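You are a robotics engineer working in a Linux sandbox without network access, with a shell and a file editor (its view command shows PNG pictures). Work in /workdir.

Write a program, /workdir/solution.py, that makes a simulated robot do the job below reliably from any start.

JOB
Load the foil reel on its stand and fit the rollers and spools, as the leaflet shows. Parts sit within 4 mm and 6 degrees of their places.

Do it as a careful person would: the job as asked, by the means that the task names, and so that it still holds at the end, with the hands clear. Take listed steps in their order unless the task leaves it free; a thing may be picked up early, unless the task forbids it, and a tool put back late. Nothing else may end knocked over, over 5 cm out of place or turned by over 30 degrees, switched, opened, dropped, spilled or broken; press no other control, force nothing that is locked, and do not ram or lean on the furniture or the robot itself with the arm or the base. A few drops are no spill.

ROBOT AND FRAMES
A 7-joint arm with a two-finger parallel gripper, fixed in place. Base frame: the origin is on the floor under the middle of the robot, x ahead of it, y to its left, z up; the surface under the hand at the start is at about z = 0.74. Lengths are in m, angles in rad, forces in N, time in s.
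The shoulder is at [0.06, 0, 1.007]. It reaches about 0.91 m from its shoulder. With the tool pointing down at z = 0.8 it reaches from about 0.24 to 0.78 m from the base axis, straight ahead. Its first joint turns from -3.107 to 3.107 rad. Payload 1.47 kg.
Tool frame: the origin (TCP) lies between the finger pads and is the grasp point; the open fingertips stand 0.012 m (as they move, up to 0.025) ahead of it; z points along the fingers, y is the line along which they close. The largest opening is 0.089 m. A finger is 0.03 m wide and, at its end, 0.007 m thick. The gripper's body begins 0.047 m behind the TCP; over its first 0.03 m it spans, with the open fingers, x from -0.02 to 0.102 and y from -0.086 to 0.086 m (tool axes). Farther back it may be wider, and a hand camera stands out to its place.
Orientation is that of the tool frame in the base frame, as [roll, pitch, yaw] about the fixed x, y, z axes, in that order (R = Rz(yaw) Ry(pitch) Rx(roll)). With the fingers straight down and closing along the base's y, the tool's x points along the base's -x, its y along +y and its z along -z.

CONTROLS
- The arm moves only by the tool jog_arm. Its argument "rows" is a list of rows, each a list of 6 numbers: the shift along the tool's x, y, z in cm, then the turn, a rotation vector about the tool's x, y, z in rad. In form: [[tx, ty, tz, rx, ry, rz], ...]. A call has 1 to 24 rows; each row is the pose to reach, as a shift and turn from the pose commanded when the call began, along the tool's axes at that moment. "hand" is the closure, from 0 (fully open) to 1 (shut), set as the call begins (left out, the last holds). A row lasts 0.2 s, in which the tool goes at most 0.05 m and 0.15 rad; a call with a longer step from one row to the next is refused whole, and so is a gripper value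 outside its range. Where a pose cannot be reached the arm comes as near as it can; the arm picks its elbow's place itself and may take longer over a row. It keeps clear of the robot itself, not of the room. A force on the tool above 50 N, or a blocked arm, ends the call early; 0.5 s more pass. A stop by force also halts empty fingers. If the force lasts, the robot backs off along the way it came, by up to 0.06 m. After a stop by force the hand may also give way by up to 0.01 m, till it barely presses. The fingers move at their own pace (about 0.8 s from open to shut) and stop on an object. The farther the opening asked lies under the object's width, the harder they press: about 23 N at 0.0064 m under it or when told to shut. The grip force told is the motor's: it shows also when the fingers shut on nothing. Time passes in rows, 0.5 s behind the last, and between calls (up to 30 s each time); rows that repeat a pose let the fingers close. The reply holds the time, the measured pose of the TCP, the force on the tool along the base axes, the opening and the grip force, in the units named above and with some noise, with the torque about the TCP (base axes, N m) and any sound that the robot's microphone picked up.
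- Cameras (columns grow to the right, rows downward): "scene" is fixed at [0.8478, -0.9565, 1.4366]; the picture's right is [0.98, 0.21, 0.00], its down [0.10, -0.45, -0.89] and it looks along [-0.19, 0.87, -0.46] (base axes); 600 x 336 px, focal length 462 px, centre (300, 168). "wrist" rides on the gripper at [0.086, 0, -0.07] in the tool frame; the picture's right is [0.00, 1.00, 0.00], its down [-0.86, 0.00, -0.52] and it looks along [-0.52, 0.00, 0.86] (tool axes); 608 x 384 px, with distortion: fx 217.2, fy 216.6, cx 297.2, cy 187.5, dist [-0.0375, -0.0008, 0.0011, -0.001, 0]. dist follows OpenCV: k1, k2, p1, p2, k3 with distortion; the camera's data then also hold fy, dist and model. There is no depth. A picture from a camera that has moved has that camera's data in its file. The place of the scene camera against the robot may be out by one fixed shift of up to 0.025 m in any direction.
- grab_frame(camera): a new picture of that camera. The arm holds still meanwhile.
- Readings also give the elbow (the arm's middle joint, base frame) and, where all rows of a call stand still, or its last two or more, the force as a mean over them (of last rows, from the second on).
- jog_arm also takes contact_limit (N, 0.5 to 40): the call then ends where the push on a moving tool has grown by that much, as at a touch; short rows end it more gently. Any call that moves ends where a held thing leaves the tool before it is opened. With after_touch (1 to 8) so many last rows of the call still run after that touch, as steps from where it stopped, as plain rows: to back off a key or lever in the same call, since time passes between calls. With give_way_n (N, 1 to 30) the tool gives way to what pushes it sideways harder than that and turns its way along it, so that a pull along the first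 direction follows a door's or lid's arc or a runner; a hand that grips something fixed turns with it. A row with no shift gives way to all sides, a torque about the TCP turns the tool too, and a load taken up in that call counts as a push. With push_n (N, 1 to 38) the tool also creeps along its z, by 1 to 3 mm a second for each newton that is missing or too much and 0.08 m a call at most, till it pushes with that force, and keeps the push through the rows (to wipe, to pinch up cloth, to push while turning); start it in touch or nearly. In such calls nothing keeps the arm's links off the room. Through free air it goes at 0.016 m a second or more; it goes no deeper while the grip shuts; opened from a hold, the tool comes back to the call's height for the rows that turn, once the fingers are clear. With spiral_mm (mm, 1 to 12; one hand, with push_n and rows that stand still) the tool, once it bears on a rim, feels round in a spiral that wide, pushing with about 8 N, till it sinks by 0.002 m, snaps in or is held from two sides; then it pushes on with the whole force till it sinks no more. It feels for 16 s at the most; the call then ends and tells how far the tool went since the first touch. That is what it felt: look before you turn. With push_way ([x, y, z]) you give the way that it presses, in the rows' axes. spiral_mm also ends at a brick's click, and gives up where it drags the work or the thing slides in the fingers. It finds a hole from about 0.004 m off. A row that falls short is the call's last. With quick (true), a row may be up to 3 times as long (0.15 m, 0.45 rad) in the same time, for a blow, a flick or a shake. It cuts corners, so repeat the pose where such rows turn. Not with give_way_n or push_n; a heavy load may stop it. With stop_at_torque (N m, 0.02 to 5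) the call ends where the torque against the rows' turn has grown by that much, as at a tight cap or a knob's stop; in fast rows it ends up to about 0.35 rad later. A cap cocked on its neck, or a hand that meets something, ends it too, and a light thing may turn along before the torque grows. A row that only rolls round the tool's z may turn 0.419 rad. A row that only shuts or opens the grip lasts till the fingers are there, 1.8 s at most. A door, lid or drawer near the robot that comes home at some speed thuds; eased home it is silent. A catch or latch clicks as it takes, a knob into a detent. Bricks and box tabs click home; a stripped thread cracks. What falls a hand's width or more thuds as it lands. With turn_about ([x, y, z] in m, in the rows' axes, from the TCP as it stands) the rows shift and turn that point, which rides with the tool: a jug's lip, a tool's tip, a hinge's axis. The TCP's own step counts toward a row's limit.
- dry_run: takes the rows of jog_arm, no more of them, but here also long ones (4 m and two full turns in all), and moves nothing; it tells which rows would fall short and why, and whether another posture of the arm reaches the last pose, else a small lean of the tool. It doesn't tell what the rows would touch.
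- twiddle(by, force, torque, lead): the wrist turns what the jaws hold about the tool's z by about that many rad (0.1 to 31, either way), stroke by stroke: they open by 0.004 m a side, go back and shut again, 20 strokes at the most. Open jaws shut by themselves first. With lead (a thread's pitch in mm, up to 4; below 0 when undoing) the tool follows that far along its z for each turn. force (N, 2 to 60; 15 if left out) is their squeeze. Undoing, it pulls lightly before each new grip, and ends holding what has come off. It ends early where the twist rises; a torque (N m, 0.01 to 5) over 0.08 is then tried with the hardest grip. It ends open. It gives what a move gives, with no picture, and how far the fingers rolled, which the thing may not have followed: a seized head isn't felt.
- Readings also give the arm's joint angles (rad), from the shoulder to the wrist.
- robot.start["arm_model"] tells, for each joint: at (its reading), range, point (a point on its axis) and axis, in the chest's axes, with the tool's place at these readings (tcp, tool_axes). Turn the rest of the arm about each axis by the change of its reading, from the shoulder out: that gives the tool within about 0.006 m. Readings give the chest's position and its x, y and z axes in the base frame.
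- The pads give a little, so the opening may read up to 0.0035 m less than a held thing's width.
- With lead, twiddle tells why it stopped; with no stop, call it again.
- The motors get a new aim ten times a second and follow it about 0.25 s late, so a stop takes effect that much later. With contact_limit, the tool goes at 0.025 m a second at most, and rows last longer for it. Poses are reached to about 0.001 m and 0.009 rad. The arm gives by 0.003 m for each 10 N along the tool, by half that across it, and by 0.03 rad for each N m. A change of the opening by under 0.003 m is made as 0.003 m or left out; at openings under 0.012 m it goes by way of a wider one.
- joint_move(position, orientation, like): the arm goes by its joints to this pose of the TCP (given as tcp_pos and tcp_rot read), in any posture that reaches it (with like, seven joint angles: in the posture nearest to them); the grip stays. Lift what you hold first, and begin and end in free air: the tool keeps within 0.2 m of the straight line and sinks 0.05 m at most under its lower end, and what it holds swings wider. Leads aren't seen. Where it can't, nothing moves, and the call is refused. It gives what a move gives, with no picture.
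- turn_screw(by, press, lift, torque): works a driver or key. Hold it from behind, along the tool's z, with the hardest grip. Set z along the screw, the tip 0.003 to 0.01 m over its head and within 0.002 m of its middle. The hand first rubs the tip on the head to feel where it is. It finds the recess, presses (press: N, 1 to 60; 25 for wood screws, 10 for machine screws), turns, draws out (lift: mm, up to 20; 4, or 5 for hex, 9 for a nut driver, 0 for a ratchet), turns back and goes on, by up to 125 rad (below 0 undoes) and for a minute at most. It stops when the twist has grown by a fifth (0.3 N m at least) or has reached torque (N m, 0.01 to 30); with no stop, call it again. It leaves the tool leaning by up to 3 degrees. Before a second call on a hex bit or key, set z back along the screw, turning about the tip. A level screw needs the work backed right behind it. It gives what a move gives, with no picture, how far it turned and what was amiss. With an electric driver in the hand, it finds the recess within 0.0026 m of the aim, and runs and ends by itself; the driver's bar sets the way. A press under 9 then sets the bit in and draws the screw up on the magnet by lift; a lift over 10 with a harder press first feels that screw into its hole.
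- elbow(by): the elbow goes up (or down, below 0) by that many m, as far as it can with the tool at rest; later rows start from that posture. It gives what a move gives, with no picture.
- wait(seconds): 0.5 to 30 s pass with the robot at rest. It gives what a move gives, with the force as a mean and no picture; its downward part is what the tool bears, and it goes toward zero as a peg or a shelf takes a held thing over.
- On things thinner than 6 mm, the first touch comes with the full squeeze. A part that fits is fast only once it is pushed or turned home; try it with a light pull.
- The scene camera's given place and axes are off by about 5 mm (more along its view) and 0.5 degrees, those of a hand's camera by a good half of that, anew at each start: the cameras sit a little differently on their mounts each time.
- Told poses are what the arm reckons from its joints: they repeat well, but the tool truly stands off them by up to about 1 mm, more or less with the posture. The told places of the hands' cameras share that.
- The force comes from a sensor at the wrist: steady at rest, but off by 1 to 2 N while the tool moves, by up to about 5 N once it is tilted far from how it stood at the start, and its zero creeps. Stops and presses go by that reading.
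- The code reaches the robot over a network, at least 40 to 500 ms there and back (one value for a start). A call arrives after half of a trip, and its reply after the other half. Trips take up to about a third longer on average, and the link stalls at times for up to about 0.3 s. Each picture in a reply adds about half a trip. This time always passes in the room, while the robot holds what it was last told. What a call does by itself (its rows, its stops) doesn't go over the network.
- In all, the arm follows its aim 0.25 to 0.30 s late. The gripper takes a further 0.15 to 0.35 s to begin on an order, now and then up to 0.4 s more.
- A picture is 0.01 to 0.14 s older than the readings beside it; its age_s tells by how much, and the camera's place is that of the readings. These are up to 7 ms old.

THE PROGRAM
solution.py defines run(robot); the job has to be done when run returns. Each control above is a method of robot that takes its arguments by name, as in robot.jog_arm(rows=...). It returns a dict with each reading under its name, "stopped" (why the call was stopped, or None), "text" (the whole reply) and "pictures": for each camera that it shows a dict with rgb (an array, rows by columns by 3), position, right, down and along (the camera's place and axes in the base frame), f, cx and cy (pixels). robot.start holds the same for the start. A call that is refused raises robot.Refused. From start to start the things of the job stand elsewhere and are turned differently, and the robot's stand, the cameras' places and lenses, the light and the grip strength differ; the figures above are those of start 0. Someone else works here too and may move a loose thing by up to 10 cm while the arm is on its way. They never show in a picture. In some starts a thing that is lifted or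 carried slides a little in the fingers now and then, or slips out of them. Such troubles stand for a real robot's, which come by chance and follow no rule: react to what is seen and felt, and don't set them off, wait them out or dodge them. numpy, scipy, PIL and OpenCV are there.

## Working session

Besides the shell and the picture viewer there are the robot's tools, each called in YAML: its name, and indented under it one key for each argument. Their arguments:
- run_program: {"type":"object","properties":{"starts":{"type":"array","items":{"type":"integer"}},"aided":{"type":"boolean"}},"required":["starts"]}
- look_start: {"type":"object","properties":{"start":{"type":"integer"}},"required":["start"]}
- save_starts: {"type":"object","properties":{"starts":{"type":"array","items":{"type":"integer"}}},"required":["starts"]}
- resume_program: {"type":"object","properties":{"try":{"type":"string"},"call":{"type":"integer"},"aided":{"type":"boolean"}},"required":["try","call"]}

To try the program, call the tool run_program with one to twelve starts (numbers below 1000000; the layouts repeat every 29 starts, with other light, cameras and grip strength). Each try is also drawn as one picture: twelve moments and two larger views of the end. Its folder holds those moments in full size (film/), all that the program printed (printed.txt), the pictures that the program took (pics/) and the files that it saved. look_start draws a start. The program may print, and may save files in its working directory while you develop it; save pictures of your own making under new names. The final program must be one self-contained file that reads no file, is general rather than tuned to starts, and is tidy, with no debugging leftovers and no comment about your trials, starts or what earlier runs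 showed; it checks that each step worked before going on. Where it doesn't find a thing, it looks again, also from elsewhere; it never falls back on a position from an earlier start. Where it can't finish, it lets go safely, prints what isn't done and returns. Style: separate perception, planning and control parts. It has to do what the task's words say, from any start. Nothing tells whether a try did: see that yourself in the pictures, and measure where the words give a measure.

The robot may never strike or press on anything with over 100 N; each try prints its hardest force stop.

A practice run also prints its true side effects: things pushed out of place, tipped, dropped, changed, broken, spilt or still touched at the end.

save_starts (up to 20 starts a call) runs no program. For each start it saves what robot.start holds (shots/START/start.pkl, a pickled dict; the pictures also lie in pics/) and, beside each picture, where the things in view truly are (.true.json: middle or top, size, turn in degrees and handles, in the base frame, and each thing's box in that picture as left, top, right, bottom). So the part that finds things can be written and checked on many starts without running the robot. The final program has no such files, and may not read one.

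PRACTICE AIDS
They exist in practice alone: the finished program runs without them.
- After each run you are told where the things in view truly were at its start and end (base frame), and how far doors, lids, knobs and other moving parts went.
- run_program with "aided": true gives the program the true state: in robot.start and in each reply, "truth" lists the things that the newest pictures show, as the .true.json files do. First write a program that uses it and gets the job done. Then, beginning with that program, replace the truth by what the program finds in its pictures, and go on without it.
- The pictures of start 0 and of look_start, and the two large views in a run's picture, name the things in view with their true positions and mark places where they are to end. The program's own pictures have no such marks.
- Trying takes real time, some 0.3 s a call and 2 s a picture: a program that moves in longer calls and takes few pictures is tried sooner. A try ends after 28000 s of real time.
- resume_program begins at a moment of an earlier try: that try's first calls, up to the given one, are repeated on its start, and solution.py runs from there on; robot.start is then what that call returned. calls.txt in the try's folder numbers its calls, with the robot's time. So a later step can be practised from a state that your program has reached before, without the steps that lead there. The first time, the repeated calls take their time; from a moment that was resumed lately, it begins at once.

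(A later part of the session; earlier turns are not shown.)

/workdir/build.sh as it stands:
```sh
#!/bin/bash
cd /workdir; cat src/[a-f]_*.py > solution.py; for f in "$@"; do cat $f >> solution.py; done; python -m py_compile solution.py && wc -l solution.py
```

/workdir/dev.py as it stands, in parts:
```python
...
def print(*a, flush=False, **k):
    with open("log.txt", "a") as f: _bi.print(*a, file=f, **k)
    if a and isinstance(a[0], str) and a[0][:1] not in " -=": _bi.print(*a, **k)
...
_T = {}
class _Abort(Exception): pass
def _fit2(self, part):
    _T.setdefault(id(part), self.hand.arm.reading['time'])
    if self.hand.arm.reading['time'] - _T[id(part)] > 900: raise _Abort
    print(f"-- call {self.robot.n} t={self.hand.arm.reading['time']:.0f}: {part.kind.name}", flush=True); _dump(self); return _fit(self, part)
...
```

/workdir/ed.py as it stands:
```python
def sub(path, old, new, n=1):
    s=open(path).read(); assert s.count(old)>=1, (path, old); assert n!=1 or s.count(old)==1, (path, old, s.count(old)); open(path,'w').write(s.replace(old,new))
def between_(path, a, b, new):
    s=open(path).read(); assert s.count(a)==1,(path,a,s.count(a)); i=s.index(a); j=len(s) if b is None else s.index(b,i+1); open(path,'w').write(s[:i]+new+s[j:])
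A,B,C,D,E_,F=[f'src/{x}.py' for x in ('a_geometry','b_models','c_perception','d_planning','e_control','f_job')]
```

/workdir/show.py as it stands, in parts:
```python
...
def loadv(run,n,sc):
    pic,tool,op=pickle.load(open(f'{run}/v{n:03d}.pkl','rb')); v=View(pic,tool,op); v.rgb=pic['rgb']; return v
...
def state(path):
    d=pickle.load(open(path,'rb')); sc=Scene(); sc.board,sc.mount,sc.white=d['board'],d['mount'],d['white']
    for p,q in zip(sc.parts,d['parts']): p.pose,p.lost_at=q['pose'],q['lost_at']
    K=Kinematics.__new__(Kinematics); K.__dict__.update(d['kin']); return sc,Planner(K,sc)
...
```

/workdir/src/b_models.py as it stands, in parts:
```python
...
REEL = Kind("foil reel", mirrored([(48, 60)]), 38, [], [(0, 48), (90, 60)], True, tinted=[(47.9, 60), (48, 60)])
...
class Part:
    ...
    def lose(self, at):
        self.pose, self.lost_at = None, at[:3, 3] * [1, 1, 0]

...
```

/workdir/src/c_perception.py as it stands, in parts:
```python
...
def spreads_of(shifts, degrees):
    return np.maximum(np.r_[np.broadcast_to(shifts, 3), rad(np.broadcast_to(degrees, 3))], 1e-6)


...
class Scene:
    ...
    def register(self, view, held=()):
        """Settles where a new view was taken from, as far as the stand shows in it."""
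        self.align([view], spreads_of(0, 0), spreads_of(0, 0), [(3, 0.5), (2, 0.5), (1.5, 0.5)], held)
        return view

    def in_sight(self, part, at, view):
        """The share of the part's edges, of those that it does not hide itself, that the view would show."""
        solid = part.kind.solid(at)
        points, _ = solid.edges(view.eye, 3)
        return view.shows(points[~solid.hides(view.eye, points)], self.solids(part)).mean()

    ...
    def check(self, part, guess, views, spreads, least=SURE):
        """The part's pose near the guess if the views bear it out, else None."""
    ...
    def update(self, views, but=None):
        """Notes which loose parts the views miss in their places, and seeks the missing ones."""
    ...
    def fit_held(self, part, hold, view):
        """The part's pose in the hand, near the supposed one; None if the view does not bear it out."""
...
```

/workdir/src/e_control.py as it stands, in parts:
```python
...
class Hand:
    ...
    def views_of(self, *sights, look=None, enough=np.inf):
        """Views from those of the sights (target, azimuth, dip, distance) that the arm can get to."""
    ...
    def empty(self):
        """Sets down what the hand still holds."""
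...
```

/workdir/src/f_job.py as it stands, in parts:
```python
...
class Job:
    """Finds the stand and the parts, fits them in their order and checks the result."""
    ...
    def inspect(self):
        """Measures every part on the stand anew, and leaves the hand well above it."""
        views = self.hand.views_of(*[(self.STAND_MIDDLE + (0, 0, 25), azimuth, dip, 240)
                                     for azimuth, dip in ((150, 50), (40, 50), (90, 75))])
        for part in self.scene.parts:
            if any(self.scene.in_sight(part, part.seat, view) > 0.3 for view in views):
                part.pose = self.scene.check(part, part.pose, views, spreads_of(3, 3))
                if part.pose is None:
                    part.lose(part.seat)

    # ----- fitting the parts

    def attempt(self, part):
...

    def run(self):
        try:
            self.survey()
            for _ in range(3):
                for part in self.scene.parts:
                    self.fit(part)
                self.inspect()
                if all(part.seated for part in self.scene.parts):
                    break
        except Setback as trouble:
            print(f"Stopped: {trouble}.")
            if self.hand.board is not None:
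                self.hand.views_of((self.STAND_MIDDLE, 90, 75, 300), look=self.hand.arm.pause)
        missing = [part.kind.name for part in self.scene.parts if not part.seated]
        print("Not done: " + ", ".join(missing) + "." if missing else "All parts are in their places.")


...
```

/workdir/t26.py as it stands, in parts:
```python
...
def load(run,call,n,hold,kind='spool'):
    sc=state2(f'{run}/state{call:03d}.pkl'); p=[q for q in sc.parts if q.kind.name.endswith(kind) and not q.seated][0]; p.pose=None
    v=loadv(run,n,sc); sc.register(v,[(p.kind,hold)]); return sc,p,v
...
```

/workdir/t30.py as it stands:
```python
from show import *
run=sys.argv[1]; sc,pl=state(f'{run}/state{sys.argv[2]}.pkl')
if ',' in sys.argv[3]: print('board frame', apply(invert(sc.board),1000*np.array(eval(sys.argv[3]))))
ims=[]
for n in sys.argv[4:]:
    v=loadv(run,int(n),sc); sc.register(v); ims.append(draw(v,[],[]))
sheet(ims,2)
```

View /workdir/v/a.png

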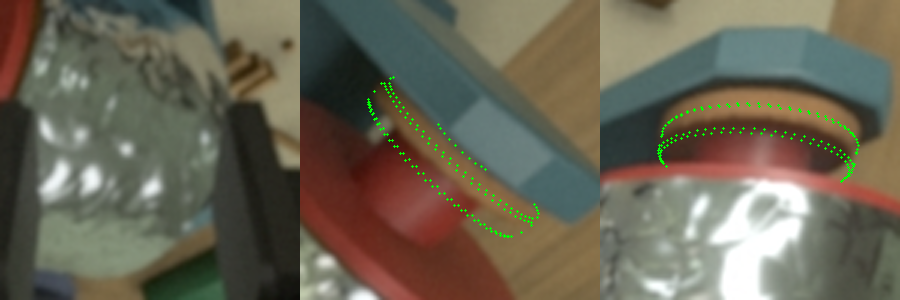

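```bash
cd /workdir; export OMP_NUM_THREADS=1 OPENBLAS_NUM_THREADS=1; python - <<'E'
from ed import *
sub(F,'''        for part in self.scene.parts:
            if any(self.scene.in_sight(part, part.seat, view) > 0.3 for view in views):
                part.pose = self.scene.check(part, part.pose, views, spreads_of(3, 3))
                if part.pose is None:
                    part.lose(part.seat)
''','''        for part in self.scene.parts:
            fits = (self.scene.check(part, guess, views, spreads_of(3, 3)) for guess in (part.seat, part.pose))
            at = next((at for at in fits if at is not None), None)
            if at is not None:
                part.pose = at
            elif not part.threaded and any(self.scene.in_sight(part, part.seat, view) > 0.3 for view in views):
                part.lose(part.seat)  # those on the shaft are shut in by the pin
''')
sub(F,'''        except Setback as trouble:
            print(f"Stopped: {trouble}.")
            if self.hand.board is not None:
                self.hand.views_of((self.STAND_MIDDLE, 90, 75, 300), look=self.hand.arm.pause)
''','''        except Exception as trouble:
            print(f"Stopped: {trouble}.")
            self.withdraw()
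''')
sub(F,'''    def run(self):
''','''    def withdraw(self):
        """Leaves the hand empty and well above the work."""
        if self.hand.board is not None:
            with contextlib.suppress(Setback, ValueError):
                self.hand.empty()
                self.hand.views_of((self.STAND_MIDDLE, 90, 75, 300), look=self.hand.arm.pause)

    def run(self):
''')
E
sed -i 's/^class _Abort(Exception): pass/class _Abort(BaseException): pass/' dev.py
python - <<'E'
s=open('/workdir/dev.py').read()
s=s.replace("    _T.setdefault(id(part), self.hand.arm.reading['time'])\n","    if _T.get('part') is not part: _T.update({'part': part, id(part): self.hand.arm.reading['time']})\n")
s+='''
import traceback as _tb
_wd = Job.withdraw
def _wd2(self): print(_tb.format_exc()); _wd(self)
Job.withdraw = _wd2
'''
open('/workdir/dev.py','w').write(s)
E
cat > t45.py <<'E'
from show import *
d=pickle.load(open('reelviews.pkl','rb'))
res=[]
for run,call,n,hold,k,line in d:
    try: sc,pl=state(f'{run}/state{call:03d}.pkl')
    except Exception as e: print('skip',run,call); continue
    part=sc.parts[2]; part.pose=None
    v=loadv(run,n,sc); sc.register(v,[(REEL,hold)])
    got=[]
    note=lambda w,**k: got.append(k['loose'])
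    t=time.time(); h=sc.fit_held(part,hold,v); t=time.time()-t
    old=float(line.split('loose=')[1].split()[0])
    res.append((old,got[0],t))
    if got[0]<old-.05 or got[0]<.6: print(run,n,k,old,round(got[0],2),round(t,1))
print(np.mean(res,0))
E
python t45.py
```

```text
Traceback (most recent call last):
  File "/workdir/t45.py", line 13, in <module>
    res.append((old,got[0],t))
                    ~~~^^^
IndexError: list index out of range
```

```bash
cd /workdir; export OMP_NUM_THREADS=1 OPENBLAS_NUM_THREADS=1; sed -i "s/    note=lambda w,\*\*k: got.append(k\['loose'\])/    fit_hanging.__globals__['note']=lambda w,**k: got.append(k['loose'])/" t45.py; time python t45.py
```

```text
runs/018_start91 20 2 0.8 0.67 1.3
runs/020_start125 20 3 0.7 0.64 2.1
runs/025_start156 29 0 0.74 0.66 1.1
runs/025_start162 19 1 0.79 0.74 0.8
runs/027_start176 20 2 0.8 0.74 0.8
runs/027_start178 23 0 0.34 0.33 14.8
[0.75 0.76 1.  ]
real	5m58.274s
user	5m46.891s
sys	0m1.369s
```

```bash
cd /workdir; export OMP_NUM_THREADS=1 OPENBLAS_NUM_THREADS=1; awk '/^-- call/{p=($0 ~ /foil reel/)} p' runs/027_start178/log.txt | grep "^foil\|^== \|held d\|^-- \|confirm\|view\|gripped" | cut -c1-170 | sed 's/  */ /g' | head -40; s=$(ls runs/027_start178/state*.pkl | sed -n 3p | grep -o '[0-9]*.pkl' | cut -d. -f1); python t30.py runs/027_start178 $s 0 23; ./build.sh dev.py; echo /workdir/runs/030_start207/state171.pkl > resume.txt
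```

```text
-- call 90 t=265: foil reel
 view 16 t=277
== foil reel 0.6s G0.2 w26.1 [ 28.03 -57.62 37.88 -0.68 0.27 -0.68] take z[-0.68 0.73 0.06] x[-0.68 -0.66 0.31] c1.2 leave z[-0.68 0.73 0.06] x[-0.68 -0.66 0.3
 view 17 t=295
 gripped opening=24.0 force=[2.9 0.1 0.5] q=[0.58 0.52 0.04 2.41 2.21 1.48 2.04]
foil reel: it slipped out of the fingers.
-- call 112 t=324: foil reel
 view 18 t=332
 view 19 t=336
 view 20 t=342
 view 21 t=350
== foil reel 0.5s G0.2 w26.1 [-28.03 57.62 37.88 0.68 -0.27 -0.68] take z[-0.73 -0.18 -0.66] x[-0.66 0.42 0.62] c5.3 leave z[-0.68 0.73 0.06] x[ 0.68 0.66 -0.3
 view 22 t=360
 gripped opening=25.2 force=[-0.3 2.1 0.5] q=[ 0.6 0.9 -0.01 1.14 0.76 1.53 -1.59]
 view 23 t=398
 held d=None agree=0.15 t=7.57
foil reel: it does not show in the hand as it should.
-- call 146 t=418: foil reel
 view 24 t=425
 view 25 t=429
 view 26 t=440
 view 27 t=448
== foil reel 0.4s G0.2 w26.1 [ 28.03 -57.62 37.88 -0.68 0.27 -0.68] take z[0.19 0.98 0.06] x[-0.94 0.16 0.31] c1.2 leave z[-0.68 0.73 0.06] x[-0.68 -0.66 0.31] 
 view 28 t=464
 gripped opening=25.2 force=[ 1.7 -2.7 1.8] q=[-0.09 0.72 0.04 2. 2.46 1.28 2.12]
 view 29 t=483
 held d=[-1.34 -1.54 -0.45 -0.09 -0.19 0.01] agree=0.27 t=0.4
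 view 30 t=485
 held d=[ 0.37 0.53 -0.3 0.01 0.04 -0. ] agree=0.28 t=0.42
 view 31 t=487
 held d=[ 0.31 -0.15 0.21 -0.03 0.01 0.03] agree=0.27 t=0.42
 view 32 t=497
 held d=[-0.12 0.06 -0.13 -0.07 0.03 0.09] agree=0.32 t=0.43
 view 33 t=531
 confirm errors=[0.12 1.28 0.05] seated=True
2385 solution.py
```

View /workdir/v/a.png

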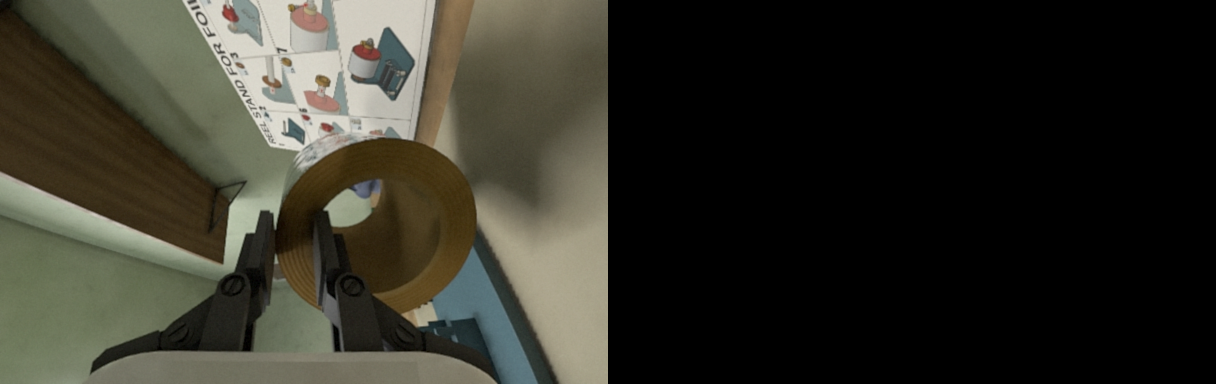

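resume_program:
  try: "030_start207"
  call: 171

```text
start 207: the program ran to its end; ended at 1057 s after 316 calls; force stops 0; side effects: none; picture: runs/031_start207/film.png
truly, at the start (base frame, m): cork brake disc middle [0.306, 0.257, 0.782], turned 45.0 degrees; core cone middle [0.406, 0.4, 0.806], turned 100.0 degrees; core cone middle [0.697, -0.11, 0.806], turned 170.0 degrees; narrow foil reel middle [0.313, 0.49, 0.812], turned 45.0 degrees; brass collar middle [0.619, -0.053, 0.771], turned 45.0 degrees; lock pin middle [0.767, 0.013, 0.761], turned -64.0 degrees; guide roller middle [0.237, 0.393, 0.763], turned -135.0 degrees; edge spool middle [0.827, -0.165, 0.752], turned -129.0 degrees; guide roller middle [0.191, 0.347, 0.763], turned -135.0 degrees; edge spool middle [0.789, -0.079, 0.767], turned 86.0 degrees
truly, at the end (base frame, m): cork brake disc middle [0.487, 0.333, 0.846], turned 45.0 degrees; core cone middle [0.516, 0.305, 0.846], turned 155.0 degrees; core cone middle [0.57, 0.25, 0.847], turned -135.0 degrees; narrow foil reel middle [0.543, 0.277, 0.846], turned 45.0 degrees; brass collar middle [0.602, 0.218, 0.847], turned 45.0 degrees; lock pin middle [0.611, 0.209, 0.857], turned -143.0 degrees; guide roller middle [0.479, 0.214, 0.792], turned 45.0 degrees; edge spool middle [0.461, 0.112, 0.779], turned 126.0 degrees; guide roller middle [0.448, 0.182, 0.792], turned -135.0 degrees; edge spool middle [0.378, 0.194, 0.779], turned -6.0 degrees; reel stand middle [0.502, 0.219, 0.816], turned -45.0 degrees; reel parts board middle [0.509, 0.198, 0.759], turned -45.0 degrees; reel stand leaflet middle [0.871, 0.306, 0.873], turned -45.0 degrees
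guide roller: it slipped out of the fingers.
All parts are in their places.
```

```bash
cd /workdir; ./build.sh dev.py drop.py
```

```text
2415 solution.py
```

run_program:
  starts: [209,210,211,212,213,214,215,216]

```text
start 209: the program ran to its end; ended at 2244 s after 907 calls; force stops 0; side effects: none; picture: runs/032_start209/film.png
truly, at the start (base frame, m): cork brake disc middle [0.306, 0.328, 0.782], turned 45.0 degrees; core cone middle [0.406, 0.47, 0.806], turned 101.0 degrees; core cone middle [0.697, -0.039, 0.806], turned 169.0 degrees; narrow foil reel middle [0.313, 0.56, 0.812], turned 45.0 degrees; brass collar middle [0.619, 0.018, 0.771], turned 45.0 degrees; lock pin middle [0.9, 0.009, 0.747], turned 130.0 degrees; guide roller middle [0.237, 0.464, 0.763], turned -135.0 degrees; edge spool middle [0.747, 0.075, 0.767], turned -35.0 degrees; guide roller middle [0.191, 0.418, 0.763], turned -135.0 degrees; edge spool middle [0.876, 0.114, 0.767], turned 155.0 degrees; reel stand middle [0.502, 0.29, 0.816], turned -45.0 degrees; reel parts board middle [0.509, 0.269, 0.759], turned -45.0 degrees
truly, at the end (base frame, m): cork brake disc middle [0.49, 0.405, 0.847], turned -135.0 degrees; core cone middle [0.518, 0.377, 0.847], turned -135.0 degrees; core cone middle [0.572, 0.321, 0.847], turned -135.0 degrees; narrow foil reel middle [0.545, 0.349, 0.846], turned 44.0 degrees; brass collar middle [0.604, 0.289, 0.847], turned 45.0 degrees; lock pin middle [0.612, 0.28, 0.857], turned 57.0 degrees; guide roller middle [0.482, 0.285, 0.792], turned 45.0 degrees; edge spool middle [0.462, 0.184, 0.779], turned -8.0 degrees; guide roller middle [0.45, 0.253, 0.792], turned 45.0 degrees; edge spool middle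 [0.38, 0.267, 0.779], turned 43.0 degrees; reel stand middle [0.503, 0.291, 0.816], turned -45.0 degrees; reel parts board middle [0.509, 0.269, 0.759], turned -45.0 degrees; reel stand leaflet middle [0.845, 0.392, 0.873], turned -47.0 degrees
cork brake disc: it slipped out of the fingers.
core cone: it slipped out of the fingers.
core cone: it slipped out of the fingers.
core cone: it slipped out of the fingers.
lock pin: it slipped out of the fingers.
guide roller: it slipped out of the fingers.
edge spool: it slipped out of the fingers.
All parts are in their places.

start 210: the program ran to its end; ended at 1382 s after 611 calls; force stops 0; side effects: none; picture: runs/032_start210/film.png
truly, at the start (base frame, m): cork brake disc middle [0.341, 0.364, 0.782], turned 45.0 degrees; core cone middle [0.442, 0.506, 0.806], turned 100.0 degrees; core cone middle [0.732, -0.004, 0.806], turned 170.0 degrees; narrow foil reel middle [0.348, 0.596, 0.812], turned 45.0 degrees; brass collar middle [0.654, 0.053, 0.771], turned 45.0 degrees; lock pin middle [0.691, 0.221, 0.761], turned 138.0 degrees; guide roller middle [0.273, 0.499, 0.763], turned -135.0 degrees; edge spool middle [0.777, 0.101, 0.767], turned 102.0 degrees; guide roller middle [0.227, 0.453, 0.763], turned -135.0 degrees; edge spool middle [0.853, 0.184, 0.767], turned -51.0 degrees; reel stand middle [0.537, 0.325, 0.816], turned -45.0 degrees; reel parts board middle [0.544, 0.304, 0.759], turned -45.0 degrees
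truly, at the end (base frame, m): cork brake disc middle [0.522, 0.439, 0.846], turned 45.0 degrees; core cone middle [0.551, 0.411, 0.846], turned -3.0 degrees; core cone middle [0.606, 0.356, 0.846], turned -101.0 degrees; narrow foil reel middle [0.578, 0.383, 0.845], turned -36.0 degrees; brass collar middle [0.637, 0.325, 0.847], turned 45.0 degrees; lock pin middle [0.646, 0.315, 0.857], turned -153.0 degrees; guide roller middle [0.515, 0.32, 0.792], turned 45.0 degrees; edge spool middle [0.496, 0.218, 0.779], turned 138.0 degrees; guide roller middle [0.484, 0.287, 0.792], turned -135.0 degrees; edge spool middle [0.413, 0.301, 0.779], turned 116.0 degrees; reel stand middle [0.537, 0.325, 0.816], turned -45.0 degrees; reel parts board middle [0.544, 0.304, 0.759], turned -45.0 degrees; reel stand leaflet middle [0.934, 0.398, 0.873], turned -55.0 degrees
cork brake disc: it slipped out of the fingers.
core cone: it slipped out of the fingers.
foil reel: it does not show in the hand as it should.
brass collar: it slipped out of the fingers.
lock pin: it slipped out of the fingers.
edge spool: it slipped out of the fingers.
edge spool: it is not where it was.
edge spool: it slipped out of the fingers.
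All parts are in their places.

start 211: the program ran to its end; ended at 1103 s after 506 calls; force stops 0; side effects: none; picture: runs/032_start211/film.png
truly, at the start (base frame, m): cork brake disc middle [0.341, 0.364, 0.782], turned 45.0 degrees; core cone middle [0.442, 0.506, 0.806], turned 101.0 degrees; core cone middle [0.732, -0.004, 0.806], turned 169.0 degrees; narrow foil reel middle [0.348, 0.596, 0.812], turned 45.0 degrees; brass collar middle [0.654, 0.053, 0.771], turned 45.0 degrees; lock pin middle [0.723, 0.168, 0.761], turned -54.0 degrees; guide roller middle [0.273, 0.499, 0.763], turned -135.0 degrees; edge spool middle [0.848, 0.005, 0.767], turned -31.0 degrees; guide roller middle [0.227, 0.453, 0.763], turned -135.0 degrees; edge spool middle [0.636, 0.131, 0.767], turned -30.0 degrees; reel stand middle [0.537, 0.325, 0.816], turned -45.0 degrees; reel parts board middle [0.544, 0.304, 0.759], turned -45.0 degrees
truly, at the end (base frame, m): cork brake disc middle [0.522, 0.439, 0.847], turned 45.0 degrees; core cone middle [0.551, 0.411, 0.847], turned 45.0 degrees; core cone middle [0.606, 0.356, 0.847], turned 45.0 degrees; narrow foil reel middle [0.578, 0.383, 0.846], turned 43.0 degrees; brass collar middle [0.637, 0.325, 0.847], turned 45.0 degrees; lock pin middle [0.646, 0.315, 0.857], turned -154.0 degrees; guide roller middle [0.516, 0.319, 0.792], turned 45.0 degrees; edge spool middle [0.496, 0.218, 0.779], turned -132.0 degrees; guide roller middle [0.484, 0.287, 0.792], turned -135.0 degrees; edge spool middle [0.414, 0.3, 0.779], turned 58.0 degrees; reel stand middle [0.537, 0.325, 0.816], turned -45.0 degrees; reel parts board middle [0.544, 0.304, 0.759], turned -45.0 degrees; reel stand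 leaflet middle [0.896, 0.432, 0.873], turned -39.0 degrees
cork brake disc: it slipped out of the fingers.
core cone: it slipped out of the fingers.
lock pin: it slipped out of the fingers.
edge spool: it slipped out of the fingers.
edge spool: it slipped out of the fingers.
All parts are in their places.

start 212: the program ran to its end; ended at 1697 s after 755 calls; force stops 0; side effects: none; picture: runs/032_start212/film.png
truly, at the start (base frame, m): cork brake disc middle [0.27, 0.293, 0.782], turned 45.0 degrees; core cone middle [0.371, 0.435, 0.806], turned 101.0 degrees; core cone middle [0.661, -0.075, 0.806], turned 169.0 degrees; narrow foil reel middle [0.278, 0.525, 0.812], turned 45.0 degrees; brass collar middle [0.583, -0.018, 0.771], turned 45.0 degrees; lock pin middle [0.827, -0.082, 0.747], turned -37.0 degrees; guide roller middle [0.202, 0.428, 0.763], turned -135.0 degrees; edge spool middle [0.678, 0.152, 0.767], turned 26.0 degrees; guide roller middle [0.156, 0.382, 0.763], turned -135.0 degrees; edge spool middle [0.629, 0.127, 0.767], turned 24.0 degrees; reel stand middle [0.467, 0.255, 0.816], turned -45.0 degrees; reel parts board middle [0.474, 0.233, 0.759], turned -45.0 degrees
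truly, at the end (base frame, m): cork brake disc middle [0.452, 0.369, 0.847], turned 45.0 degrees; core cone middle [0.48, 0.34, 0.847], turned -135.0 degrees; core cone middle [0.535, 0.285, 0.846], turned 37.0 degrees; narrow foil reel middle [0.508, 0.313, 0.845], turned -131.0 degrees; brass collar middle [0.566, 0.254, 0.847], turned 45.0 degrees; lock pin middle [0.576, 0.244, 0.857], turned -58.0 degrees; guide roller middle [0.445, 0.248, 0.792], turned 45.0 degrees; edge spool middle [0.426, 0.147, 0.779], turned -35.0 degrees; guide roller middle [0.412, 0.218, 0.792], turned -135.0 degrees; edge spool middle [0.343, 0.23, 0.779], turned -107.0 degrees; reel stand middle [0.467, 0.255, 0.816], turned -45.0 degrees; reel parts board middle [0.474, 0.233, 0.759], turned -45.0 degrees; reel stand leaflet middle [0.857, 0.31, 0.873], turned -43.0 degrees
cork brake disc: it slipped out of the fingers.
core cone: it slipped out of the fingers.
foil reel: it slipped out of the fingers.
foil reel: it slipped out of the fingers.
lock pin: it slipped out of the fingers.
guide roller: it slipped out of the fingers.
guide roller: it slipped out of the fingers.
guide roller: it slipped out of the fingers.
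edge spool: it slipped out of the fingers.
edge spool: it is not where it seemed to be.
edge spool: no grasp reaches it.
edge spool: no grasp reaches it.
edge spool: no grasp reaches it.
edge spool: no grasp reaches it.
edge spool: no grasp reaches it.
edge spool: it is not where it seemed to be.
All parts are in their places.

start 213: the program ran to its end; ended at 1371 s after 631 calls; force stops 0; side effects: none; picture: runs/032_start213/film.png
truly, at the start (base frame, m): cork brake disc middle [0.341, 0.434, 0.782], turned 45.0 degrees; core cone middle [0.442, 0.576, 0.806], turned 101.0 degrees; core cone middle [0.732, 0.067, 0.806], turned 169.0 degrees; narrow foil reel middle [0.348, 0.666, 0.812], turned 45.0 degrees; brass collar middle [0.654, 0.124, 0.771], turned 45.0 degrees; lock pin middle [0.854, 0.063, 0.757], turned -2.0 degrees; guide roller middle [0.273, 0.57, 0.763], turned -135.0 degrees; edge spool middle [0.63, 0.155, 0.767], turned 115.0 degrees; guide roller middle [0.227, 0.524, 0.763], turned -135.0 degrees; edge spool middle [0.737, 0.269, 0.767], turned -104.0 degrees; reel stand middle [0.537, 0.396, 0.816], turned -45.0 degrees; reel parts board middle [0.544, 0.375, 0.759], turned -45.0 degrees
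truly, at the end (base frame, m): cork brake disc middle [0.522, 0.511, 0.847], turned 45.0 degrees; core cone middle [0.55, 0.483, 0.846], turned -11.0 degrees; core cone middle [0.605, 0.428, 0.846], turned 45.0 degrees; narrow foil reel middle [0.578, 0.456, 0.845], turned -86.0 degrees; brass collar middle [0.637, 0.397, 0.847], turned 45.0 degrees; lock pin middle [0.646, 0.387, 0.857], turned 152.0 degrees; guide roller middle [0.515, 0.391, 0.792], turned -135.0 degrees; edge spool middle [0.413, 0.372, 0.779], turned -175.0 degrees; guide roller middle [0.484, 0.359, 0.792], turned 45.0 degrees; edge spool middle [0.496, 0.289, 0.779], turned -171.0 degrees; reel stand middle [0.537, 0.397, 0.816], turned -45.0 degrees; reel parts board middle [0.544, 0.375, 0.759], turned -45.0 degrees; reel stand leaflet middle [0.926, 0.484, 0.873], turned -29.0 degrees
cork brake disc: it slipped out of the fingers.
core cone: it slipped out of the fingers.
brass collar: it slipped out of the fingers.
lock pin: it has moved.
lock pin: the fingers did not close on it.
lock pin: the fingers did not close on it.
guide roller: it slipped out of the fingers.
guide roller: it slipped out of the fingers.
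edge spool: it slipped out of the fingers.
All parts are in their places.

start 214: the program ran to its end; ended at 1553 s after 653 calls; force stops 1, the hardest at 50 N; side effects: none; picture: runs/032_start214/film.png
truly, at the start (base frame, m): cork brake disc middle [0.306, 0.328, 0.782], turned 45.0 degrees; core cone middle [0.406, 0.47, 0.806], turned 100.0 degrees; core cone middle [0.697, -0.039, 0.806], turned 170.0 degrees; narrow foil reel middle [0.313, 0.56, 0.812], turned 45.0 degrees; brass collar middle [0.619, 0.018, 0.771], turned 45.0 degrees; lock pin middle [0.791, 0.196, 0.761], turned 179.0 degrees; guide roller middle [0.237, 0.464, 0.763], turned -135.0 degrees; edge spool middle [0.841, 0.071, 0.767], turned 105.0 degrees; guide roller middle [0.191, 0.418, 0.763], turned -135.0 degrees; edge spool middle [0.738, -0.11, 0.767], turned -137.0 degrees
truly, at the end (base frame, m): cork brake disc middle [0.486, 0.404, 0.846], turned -135.0 degrees; core cone middle [0.515, 0.375, 0.846], turned -135.0 degrees; core cone middle [0.569, 0.321, 0.846], turned -135.0 degrees; narrow foil reel middle [0.542, 0.348, 0.845], turned 45.0 degrees; brass collar middle [0.601, 0.29, 0.847], turned 45.0 degrees; lock pin middle [0.61, 0.28, 0.857], turned -171.0 degrees; guide roller middle [0.48, 0.283, 0.792], turned 45.0 degrees; edge spool middle [0.378, 0.265, 0.779], turned 24.0 degrees; guide roller middle [0.447, 0.252, 0.792], turned 45.0 degrees; edge spool middle [0.461, 0.182, 0.779], turned -148.0 degrees; reel stand middle [0.501, 0.29, 0.816], turned -45.0 degrees; reel parts board middle [0.509, 0.269, 0.759], turned -45.0 degrees; reel stand leaflet middle [0.859, 0.405, 0.873], turned -55.0 degrees
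cork brake disc: it slipped out of the fingers.
foil reel: it slipped out of the fingers.
foil reel: it lies badly in the hand.
core cone: it slipped out of the fingers.
lock pin: it slipped out of the fingers.
guide roller: it slipped out of the fingers.
edge spool: it slipped out of the fingers.
All parts are in their places.

start 215: the program ran to its end; ended at 1149 s after 535 calls; force stops 0; side effects: none; picture: runs/032_start215/film.png
truly, at the start (base frame, m): cork brake disc middle [0.341, 0.364, 0.782], turned 45.0 degrees; core cone middle [0.442, 0.506, 0.806], turned 101.0 degrees; core cone middle [0.732, -0.004, 0.806], turned 169.0 degrees; narrow foil reel middle [0.348, 0.596, 0.812], turned 45.0 degrees; brass collar middle [0.654, 0.053, 0.771], turned 45.0 degrees; lock pin middle [0.931, 0.049, 0.749], turned 130.0 degrees; guide roller middle [0.273, 0.499, 0.763], turned -135.0 degrees; edge spool middle [0.713, 0.215, 0.767], turned 50.0 degrees; guide roller middle [0.227, 0.453, 0.763], turned -135.0 degrees; edge spool middle [0.776, 0.283, 0.767], turned -134.0 degrees; reel parts board middle [0.544, 0.304, 0.759], turned -45.0 degrees; reel stand middle [0.537, 0.325, 0.816], turned -45.0 degrees
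truly, at the end (base frame, m): cork brake disc middle [0.523, 0.439, 0.846], turned 45.0 degrees; core cone middle [0.551, 0.411, 0.846], turned 16.0 degrees; core cone middle [0.606, 0.356, 0.846], turned -132.0 degrees; narrow foil reel middle [0.578, 0.383, 0.845], turned 35.0 degrees; brass collar middle [0.637, 0.325, 0.847], turned 45.0 degrees; lock pin middle [0.647, 0.315, 0.857], turned 11.0 degrees; guide roller middle [0.514, 0.32, 0.792], turned 45.0 degrees; edge spool middle [0.414, 0.3, 0.779], turned 117.0 degrees; guide roller middle [0.485, 0.287, 0.792], turned 45.0 degrees; edge spool middle [0.497, 0.218, 0.779], turned 103.0 degrees; reel stand middle [0.537, 0.325, 0.816], turned -45.0 degrees; reel parts board middle [0.544, 0.304, 0.759], turned -45.0 degrees; reel stand leaflet middle [0.893, 0.358, 0.873], turned -43.0 degrees
cork brake disc: it slipped out of the fingers.
brass collar: it slipped out of the fingers.
lock pin: it slipped out of the fingers.
lock pin: it has moved.
guide roller: it slipped out of the fingers.
All parts are in their places.

start 216: the program ran to its end; ended at 1429 s after 656 calls; force stops 0; side effects: none; picture: runs/032_start216/film.png
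truly, at the start (base frame, m): cork brake disc middle [0.306, 0.328, 0.782], turned 45.0 degrees; core cone middle [0.406, 0.47, 0.806], turned 101.0 degrees; core cone middle [0.697, -0.039, 0.806], turned 169.0 degrees; narrow foil reel middle [0.313, 0.56, 0.812], turned 45.0 degrees; brass collar middle [0.619, 0.018, 0.771], turned 45.0 degrees; lock pin middle [0.601, 0.085, 0.761], turned -71.0 degrees; guide roller middle [0.237, 0.464, 0.763], turned -135.0 degrees; edge spool middle [0.886, 0.002, 0.752], turned -134.0 degrees; guide roller middle [0.191, 0.418, 0.763], turned -135.0 degrees; edge spool middle [0.687, 0.141, 0.767], turned 122.0 degrees; reel parts board middle [0.509, 0.269, 0.759], turned -45.0 degrees; reel stand middle [0.502, 0.29, 0.816], turned -45.0 degrees
truly, at the end (base frame, m): cork brake disc middle [0.487, 0.404, 0.847], turned 45.0 degrees; core cone middle [0.516, 0.375, 0.846], turned 45.0 degrees; core cone middle [0.57, 0.321, 0.846], turned 45.0 degrees; narrow foil reel middle [0.543, 0.348, 0.845], turned -128.0 degrees; brass collar middle [0.602, 0.289, 0.847], turned 45.0 degrees; lock pin middle [0.611, 0.28, 0.857], turned -124.0 degrees; guide roller middle [0.48, 0.284, 0.792], turned -135.0 degrees; edge spool middle [0.378, 0.265, 0.779], turned 53.0 degrees; guide roller middle [0.448, 0.252, 0.792], turned -135.0 degrees; edge spool middle [0.461, 0.183, 0.779], turned -155.0 degrees; reel stand middle [0.502, 0.29, 0.816], turned -45.0 degrees; reel parts board middle [0.509, 0.269, 0.759], turned -45.0 degrees; reel stand leaflet middle [0.896, 0.316, 0.873], turned -39.0 degrees
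cork brake disc: it slipped out of the fingers.
core cone: it slipped out of the fingers.
brass collar: it slipped out of the fingers.
guide roller: it slipped out of the fingers.
edge spool: it slipped out of the fingers.
All parts are in their places.
```

```bash
cd /workdir; grep -n "STOP" runs/032_start214/log.txt | grep -v "as much as was ask" | cut -c1-170; n=$(grep -n "STOP" runs/032_start214/log.txt | grep -v "as much as was ask" | grep -v "held thing" | head -1 | cut -d: -f1); sed -n "$((n-32)),$((n+14))p" runs/032_start214/log.txt | grep -v register | cut -c1-200 | sed 's/  */ /g'
```

```text
294:    STOP stopped in row 11: the force on the tool passed its limit at 50 N (the [0.4, 0.6, 0.0]
 fit_held firm=0.52 loose=0.53 slide=[0.08 0.05 0.46]
 held d=[ 0.03 -0.07 0.16 0. 0.27 0.16] agree=0.17 t=36.71
 insert left=106.32 free=True push=[ 0. 0.14 -0.1 ] beside=[ 0. 0.02 -0.37]
 insert left=93.45 free=True push=[-0.14 -0.28 -0.2 ] beside=[ 0. -0.27 0.11]
 insert left=78.89 free=True push=[ 0. 0.14 -0.1 ] beside=[ 0. -0.27 0.1 ]
 insert left=35.33 free=True push=[ 2.76 -1.77 -0.3 ] beside=[0. 0.16 0.16]
 FORCED DROP core cone [27.69 80.79 94.98 -1. 0. -0. ]
 opening 44.0 -> 44.3 F=0.1
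 opening 40.0 -> 40.3 F=0.1
core cone: it slipped out of the fingers.
-- call 287 t=758: core cone
 view 45 t=763
 view 46 t=766
 check lock pin at=[250.66 148.44 8.3 0.69 -0.72 -0.01] d=[-0.44 0.51 -0.7 ] agree=0.32
 view 47 t=773
 view 48 t=776
 check core cone at=[25.65 80.06 94.77 -1. 0. -0. ] d=[-0.08 -0.13 -0.06] agree=0.76
== core cone 0.6s G1.2 w36.0 [-32.5 0. 17.76 -1. 0. 0. ] take z[ 0. -0. -1.] x[ 1. -0. 0.] c0.2 leave z[-0. 0. -1.] x[ 1. 0. -0.] c0.1
 opening 52.0 -> 52.4 F=0.1
 view 49 t=783
 check core cone at=[25.76 80.14 94.89 -1. 0. -0. ] d=[0.11 0.07 0.12] agree=0.71
 check core cone at=[25.68 80.1 94.84 -1. 0. -0. ] d=[-0.07 -0.04 -0.05] agree=0.74
 opening 0.0 -> 35.7 F=24.7
 gripped opening=35.7 force=[ 0.8 0.3 -0.3] q=[ 0.49 0.59 -0.01 1.52 0. 1.04 1.26]
 insert left=9.71 free=True push=[2.69 2.12 0.41] beside=[ 0. -0.06 -0.05]
 insert left=0.38 free=True push=[7.43 3.18 0.01] beside=[ 0. -0.05 -0.25]
 opening 45.0 -> 45.0 F=0.0
 STOP stopped in row 11: the force on the tool passed its limit at 50 N (the [0.4, 0.6, 0.0]
 view 50 t=810
 check core cone at=[ 6.59 80.39 95.04 -1. -0.01 0. ] d=[0.05 0.11 0.21] agree=0.53
 confirm errors=[0.39 0.1 0.38] seated=True
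-- call 314 t=810: brass collar
 view 51 t=819
 check brass collar at=[ 254.86 -100.13 18.65 1. -0.02 -0.02] d=[-0.03 -0.18 -0.08] agree=0.58
== brass collar 2.3s G0.5 w38.0 [ 0. 0. 17.58 -0.97 0. -0.26] take z[-0.27 0.01 -0.96] x[-0.96 0.02 0.27] c0.4 leave z[-0.26 -0.17 -0.95] x[-0.97 0.04 0.25] c1.4
 opening 54.0 -> 53.9 F=0.1
 view 52 t=832
 check brass collar at=[254.97 -99.79 18.59 1. 0.01 -0.01] d=[ 0.12 0.34 -0.06] agree=0.53
 check brass collar at=[255.28 -99.8 18.08 1. 0. -0.01] d=[ 0.31 -0.01 -0.52] agree=0.57
```

```bash
cd /workdir; awk '/^-- call/{p=($0 ~ /edge spool/)} p' runs/032_start212/log.txt | grep -v "register\|insert\|trace\|swing\|opening\|view\|check [^e]" | cut -c1-170 | sed 's/  */ /g' | head -80
```

```text
-- call 540 t=1157: edge spool
 check edge spool at=[276.42 90.29 15.23 -0.12 0.11 0.99] d=[-0.12 0.75 -2.63] agree=0.47
 settle at=[185.28 35.02 15. -0. 0. 1. ] merit=0.73
 check edge spool at=[185.37 35. 14.97 -0.01 0. 1. ] d=[ 0.09 -0.03 -0.03] agree=0.73
== edge spool 0.6s G1.6 w25.8 [ 0. 0. 14.86 -0. 0. -1. ] take z[ 0.01 -0. -1. ] x[ 0.98 -0.17 0.01] c0.1 leave z[-0. -0. -1.] x[ 0.17 0.98 -0. ] c0.1
 check edge spool at=[184.79 35.09 15. 0.01 0. 1. ] d=[-0.58 0.1 0.03] agree=0.6
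 check edge spool at=[185.14 35.05 15.06 0. -0. 1. ] d=[ 0.35 -0.04 0.06] agree=0.67
 FORCED DROP edge spool [ 26.1 -22.99 102.64 -0.02 -0.04 1. ]
edge spool: it slipped out of the fingers.
-- call 561 t=1195: edge spool
 search edge spool at=[264.76 87.99 22.81 -0.35 -0.3 0.89] t=7.57
 settle at=[265.14 88.65 22.95 -0.41 -0.3 0.86] merit=0.2
 check edge spool at=None d=None agree=0.27
 search edge spool at=None t=1.8
 search edge spool at=[ 0.18 -93.71 24.9 -0.69 0.72 0. ] t=2.81
 settle at=[ -0.11 -94.84 24.9 -0.75 0.67 -0. ] merit=0.15
 check edge spool at=None d=None agree=0.15
 search edge spool at=[ 595.58 -235.69 0.9 0.73 -0.68 0. ] t=8.81
 settle at=[ 596.35 -236.35 0.9 0.81 -0.59 0. ] merit=0.03
 check edge spool at=None d=None agree=0.03
 search edge spool at=None t=1.27
edge spool: it is not where it seemed to be.
-- call 586 t=1267: edge spool
 search edge spool at=None t=0.91
 search edge spool at=[274.39 92.03 15. 0. -0. 1. ] t=0.57
 check edge spool at=[276.68 89.4 14.97 -0.16 0.17 0.97] d=[ 0.15 -0.14 -2.89] agree=0.39
 settle at=[274.26 91.81 15. 0. -0. 1. ] merit=0.57
 check edge spool at=[274.2 91.95 14.99 0.01 -0. 1. ] d=[-0.07 0.14 -0.01] agree=0.62
== edge spool 2.7s NONE
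== edge spool 1.4s NONE
== edge spool 3.4s NONE
edge spool: no grasp reaches it.
-- call 599 t=1297: edge spool
 search edge spool at=[274.57 92.06 15. -0. -0. 1. ] t=1.71
 check edge spool at=[276.09 89.52 14.42 -0.13 0.17 0.98] d=[-0.44 -0.02 -3.44] agree=0.42
 settle at=[274.12 91.97 15. -0. -0. 1. ] merit=0.61
 check edge spool at=[274.17 91.95 14.99 -0.01 -0. 1. ] d=[ 0.05 -0.02 -0.01] agree=0.66
== edge spool 2.5s NONE
== edge spool 1.0s NONE
== edge spool 2.8s NONE
edge spool: no grasp reaches it.
-- call 607 t=1328: edge spool
 search edge spool at=[274.61 91.93 15. -0. 0. 1. ] t=0.86
 check edge spool at=[276.51 89.62 15.2 -0.17 0.18 0.97] d=[-0.03 0.09 -2.66] agree=0.36
 settle at=[274.26 92.09 15.5 -0.01 -0.03 1. ] merit=0.62
 check edge spool at=[274.26 92.09 15.5 -0.01 -0.03 1. ] d=[0. 0. 0.] agree=0.69
== edge spool 2.6s NONE
== edge spool 1.2s NONE
== edge spool 3.0s NONE
edge spool: no grasp reaches it.
-- call 615 t=1357: edge spool
 search edge spool at=[274.66 91.9 15. 0. -0. 1. ] t=1.68
 check edge spool at=[276.05 89.95 14.68 -0.13 0.13 0.98] d=[-0.49 0.41 -3.18] agree=0.49
 settle at=[274.17 91.86 15. -0. -0. 1. ] merit=0.63
 check edge spool at=[274.18 91.87 14.94 -0. -0. 1. ] d=[ 0.01 0. -0.06] agree=0.68
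== edge spool 2.5s NONE
== edge spool 1.1s NONE
== edge spool 2.8s NONE
edge spool: no grasp reaches it.
-- call 623 t=1385: edge spool
 search edge spool at=[274.81 92.22 15. 0. -0. 1. ] t=0.57
 check edge spool at=[276.26 89.62 15.03 -0.15 0.16 0.98] d=[-0.28 0.08 -2.83] agree=0.45
 settle at=[274.08 91.87 15. -0. 0. 1. ] merit=0.61
 check edge spool at=[274.11 91.87 14.99 -0.01 0. 1. ] d=[ 0.03 0. -0.01] agree=0.67
== edge spool 2.7s NONE
== edge spool 1.3s NONE
== edge spool 3.4s NONE
edge spool: no grasp reaches it.
-- call 631 t=1411: edge spool
 search edge spool at=[-105.31 -90.92 24.9 -0.52 0.86 -0. ] t=5.03
 settle at=[-104.87 -90.4 24.9 0.37 -0.93 0. ] merit=0.07
 check edge spool at=None d=None agree=0.07
 search edge spool at=[556.42 -61.81 0.9 0.88 -0.47 -0. ] t=8.21
 settle at=[557.37 -64.29 0.9 -0.9 0.43 -0. ] merit=0.04
 check edge spool at=None d=None agree=0.04
 search edge spool at=None t=0.7
 search edge spool at=None t=0.06
 search edge spool at=[-25.53 -94.27 24.9 0.93 -0.36 -0. ] t=2.65
 settle at=[-25.12 -94.13 24.9 0.96 -0.28 0. ] merit=0.2
 check edge spool at=None d=None agree=0.2
```

```bash
cd /workdir; grep -n "50 N" runs/032_start214/calls.txt | cut -c1-600; sed -n 308,316p runs/032_start214/calls.txt | cut -c1-420; ls runs/032_start214 | grep -v "pkl"
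```

```text
308 796.9 s jog_arm
309 802.2 s jog_arm
310 803.1 s jog_arm
311 805.2 s jog_arm
312 808.6 s jog_arm
313 809.5 s jog_arm
314 809.7 s grab_frame
315 812.3 s jog_arm
316 814.2 s joint_move
calls.txt
film
film.png
log.txt
pics
printed.txt
solution.py
```

```bash
cd /workdir; awk '/^-- call/{p=($0 ~ /edge spool/)} p' runs/032_start212/log.txt | grep -v "register\|insert\|trace\|swing\|opening\|view\|check [^e]" | cut -c1-170 | sed 's/  */ /g' | sed -n 81,125p; echo; awk '/^-- call/{p=($0 ~ /foil reel/)} p' runs/032_start210/log.txt | grep "^foil\|^== \|held\|^-- \|confirm\|view\|gripped\|FORCED" | cut -c1-190 | sed 's/  */ /g' | head -30
```

```text
 search edge spool at=[29.19 14.01 25.85 -0.07 -0.9 0.43] t=6.02
edge spool: it is not where it seemed to be.
-- call 664 t=1502: edge spool
 settle at=[28.18 14.27 24.58 0.03 -0.91 0.42] merit=-0.05
 check edge spool at=None d=None agree=0.09
 search edge spool at=None t=8.59
 search edge spool at=[ 55.18 -21.96 24.9 -0.98 0.18 -0. ] t=8.41
 settle at=[ 54.65 -21.95 24.9 0.99 -0.16 -0. ] merit=0.6
 check edge spool at=[ 55.15 -21.7 24.54 0.98 -0.18 -0. ] d=[ 0.51 0.25 -0.36] agree=0.64
== edge spool 0.6s G2.3 w25.8 [-7. 0. 18.36 -0.26 0. -0.97] take z[-0.95 0.17 -0.26] x[-0.25 0.05 0.97] c1.8 leave z[-0.2 0.17 -0.97] x[ 0.74 -0.62 -0.26] c1
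 check edge spool at=[ 55.44 -22.1 24.48 0.98 -0.18 0.02] d=[ 0.29 -0.4 -0.06] agree=0.66
 check edge spool at=[ 55.22 -21.71 23.96 0.99 -0.16 0. ] d=[-0.23 0.39 -0.52] agree=0.68
 fit_held firm=0.61 loose=0.61 slide=[0.97 0.37 0.22]
 held d=[ 0.67 -0.36 0.71 0.08 -0.03 -0.02] agree=0.51 t=0.65
 check edge spool at=[-89.13 -96.04 27.37 0.01 0.01 1. ] d=[ 1.17 -0.85 0.4 ] agree=0.62
 confirm errors=[0.37 1.42 0.52] seated=True
-- call 714 t=1619: edge spool
 settle at=[274.69 91.82 15. -0. 0. 1. ] merit=0.66
 check edge spool at=[274.73 91.89 14.87 -0.01 0. 1. ] d=[ 0.04 0.07 -0.13] agree=0.68
== edge spool 0.3s G1.6 w25.8 [ 0. 0. 14.86 -0. 0. -1. ] take z[ 0.01 -0. -1. ] x[ 0.96 -0.29 0.01] c0.1 leave z[-0. 0. -1.] x[ 0.17 -0.98 -0. ] c0.1
 check edge spool at=[274.33 92. 14.84 -0. 0. 1. ] d=[-0.4 0.11 -0.03] agree=0.61
 check edge spool at=[274.7 91.8 14.88 -0.01 0.01 1. ] d=[ 0.37 -0.2 0.04] agree=0.65
 fit_held firm=0.55 loose=0.59 slide=[0.86 0.49 0.82]
 held d=[-0.57 -0.55 -0.56 0.29 -0.02 0. ] agree=0.44 t=0.61
 check edge spool at=[ 27.25 -96. 27.8 0.01 -0. 1. ] d=[ 0.18 -1.12 1.22] agree=0.66
 confirm errors=[0.8 1.01 0.31] seated=True
 check edge spool at=[-89.73 -95.22 26.66 0. -0. 1. ] d=[ 0.37 -0.22 -0.34] agree=0.78
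 check edge spool at=[ 27.17 -95.16 26.57 -0.01 0. 1. ] d=[ 0.07 -0.16 -0.43] agree=0.77
 final cork brake disc errors=[0.08 0.55 0.32]
 final core cone errors=[0.73 1.07 0.11]
 final foil reel errors=[0.09 1.71 0.08]
 final core cone errors=[1.02 1.2 0.32]
 final brass collar errors=[0.24 1. 0.33]
 final lock pin errors=[0.42 0.51 0.65]
 final guide roller errors=[-0.16 0.36 0.32]
 final guide roller errors=[-0.12 1.18 0.35]
 final edge spool errors=[-0.34 0.43 0.29]
 final edge spool errors=[-0.43 0.17 0.51]
All parts are in their places.

-- call 150 t=377: foil reel
 view 27 t=387
== foil reel 0.6s G0.2 w26.1 [ 28.03 -57.62 37.88 -0.68 0.27 -0.68] take z[-0.68 0.73 0.06] x[-0.68 -0.66 0.31] c1.2 leave z[-0.68 0.73 0.06] x[-0.68 -0.66 0.31] c2.5
 view 28 t=401
 gripped opening=25.0 force=[2. 0.6 2.7] q=[0.73 0.69 0.06 2.06 2.36 1.33 2.12]
 view 29 t=434
 fit_held loose=0.37
 held d=None agree=0.26 t=15.28
foil reel: it does not show in the hand as it should.
 view 30 t=470
 fit_held loose=0.74
 held d=[ 6.98 -1.77 6.89 -0.46 -1.23 -0.03] agree=0.74 t=2.88
 view 31 t=475
 fit_held loose=0.72
 held d=[-0.27 0.2 0.11 -0.01 -0.12 -0.03] agree=0.53 t=0.79
-- call 188 t=488: foil reel
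 view 32 t=499
== foil reel 0.5s G0.2 w26.1 [ 28.03 -57.62 37.88 -0.68 0.27 -0.68] take z[-0.69 0.72 0.06] x[-0.67 -0.67 0.31] c1.2 leave z[-0.68 0.73 0.06] x[-0.68 -0.66 0.31] c2.5
 view 33 t=511
 gripped opening=24.0 force=[1.6 1. 0.2] q=[0.71 0.69 0.08 2.05 2.32 1.31 2.13]
 view 34 t=544
 fit_held loose=0.78
 held d=[ 4.62 1.63 4.58 -3.56 -0.96 3.19] agree=0.3 t=0.87
 view 35 t=547
 fit_held loose=0.76
 held d=[ 0.31 -0.08 0.53 -0.05 0.01 0.05] agree=0.76 t=0.94
 view 36 t=556
 fit_held loose=0.81
 held d=[-0.37 0.05 -0.22 0.03 -0.07 -0.04] agree=0.81 t=0.91
 view 37 t=589
```

```bash
cd /workdir; grep -c "passed its limit" runs/*/log.txt | grep -v ":0"; export OMP_NUM_THREADS=1 OPENBLAS_NUM_THREADS=1; python t30.py runs/032_start214 314 0 49 50; cp v/a.png v/b.png; python t30.py runs/032_start210 188 0 29 34; python - <<'E'
import cv2,numpy as np
im=np.vstack([cv2.imread('/workdir/v/b.png'),cv2.imread('/workdir/v/a.png')]); cv2.imwrite('/workdir/v/a.png',cv2.resize(im,None,fx=.85,fy=.85,interpolation=cv2.INTER_AREA))
E
```

```text
runs/018_start91/log.txt:1
runs/032_start214/log.txt:1
```

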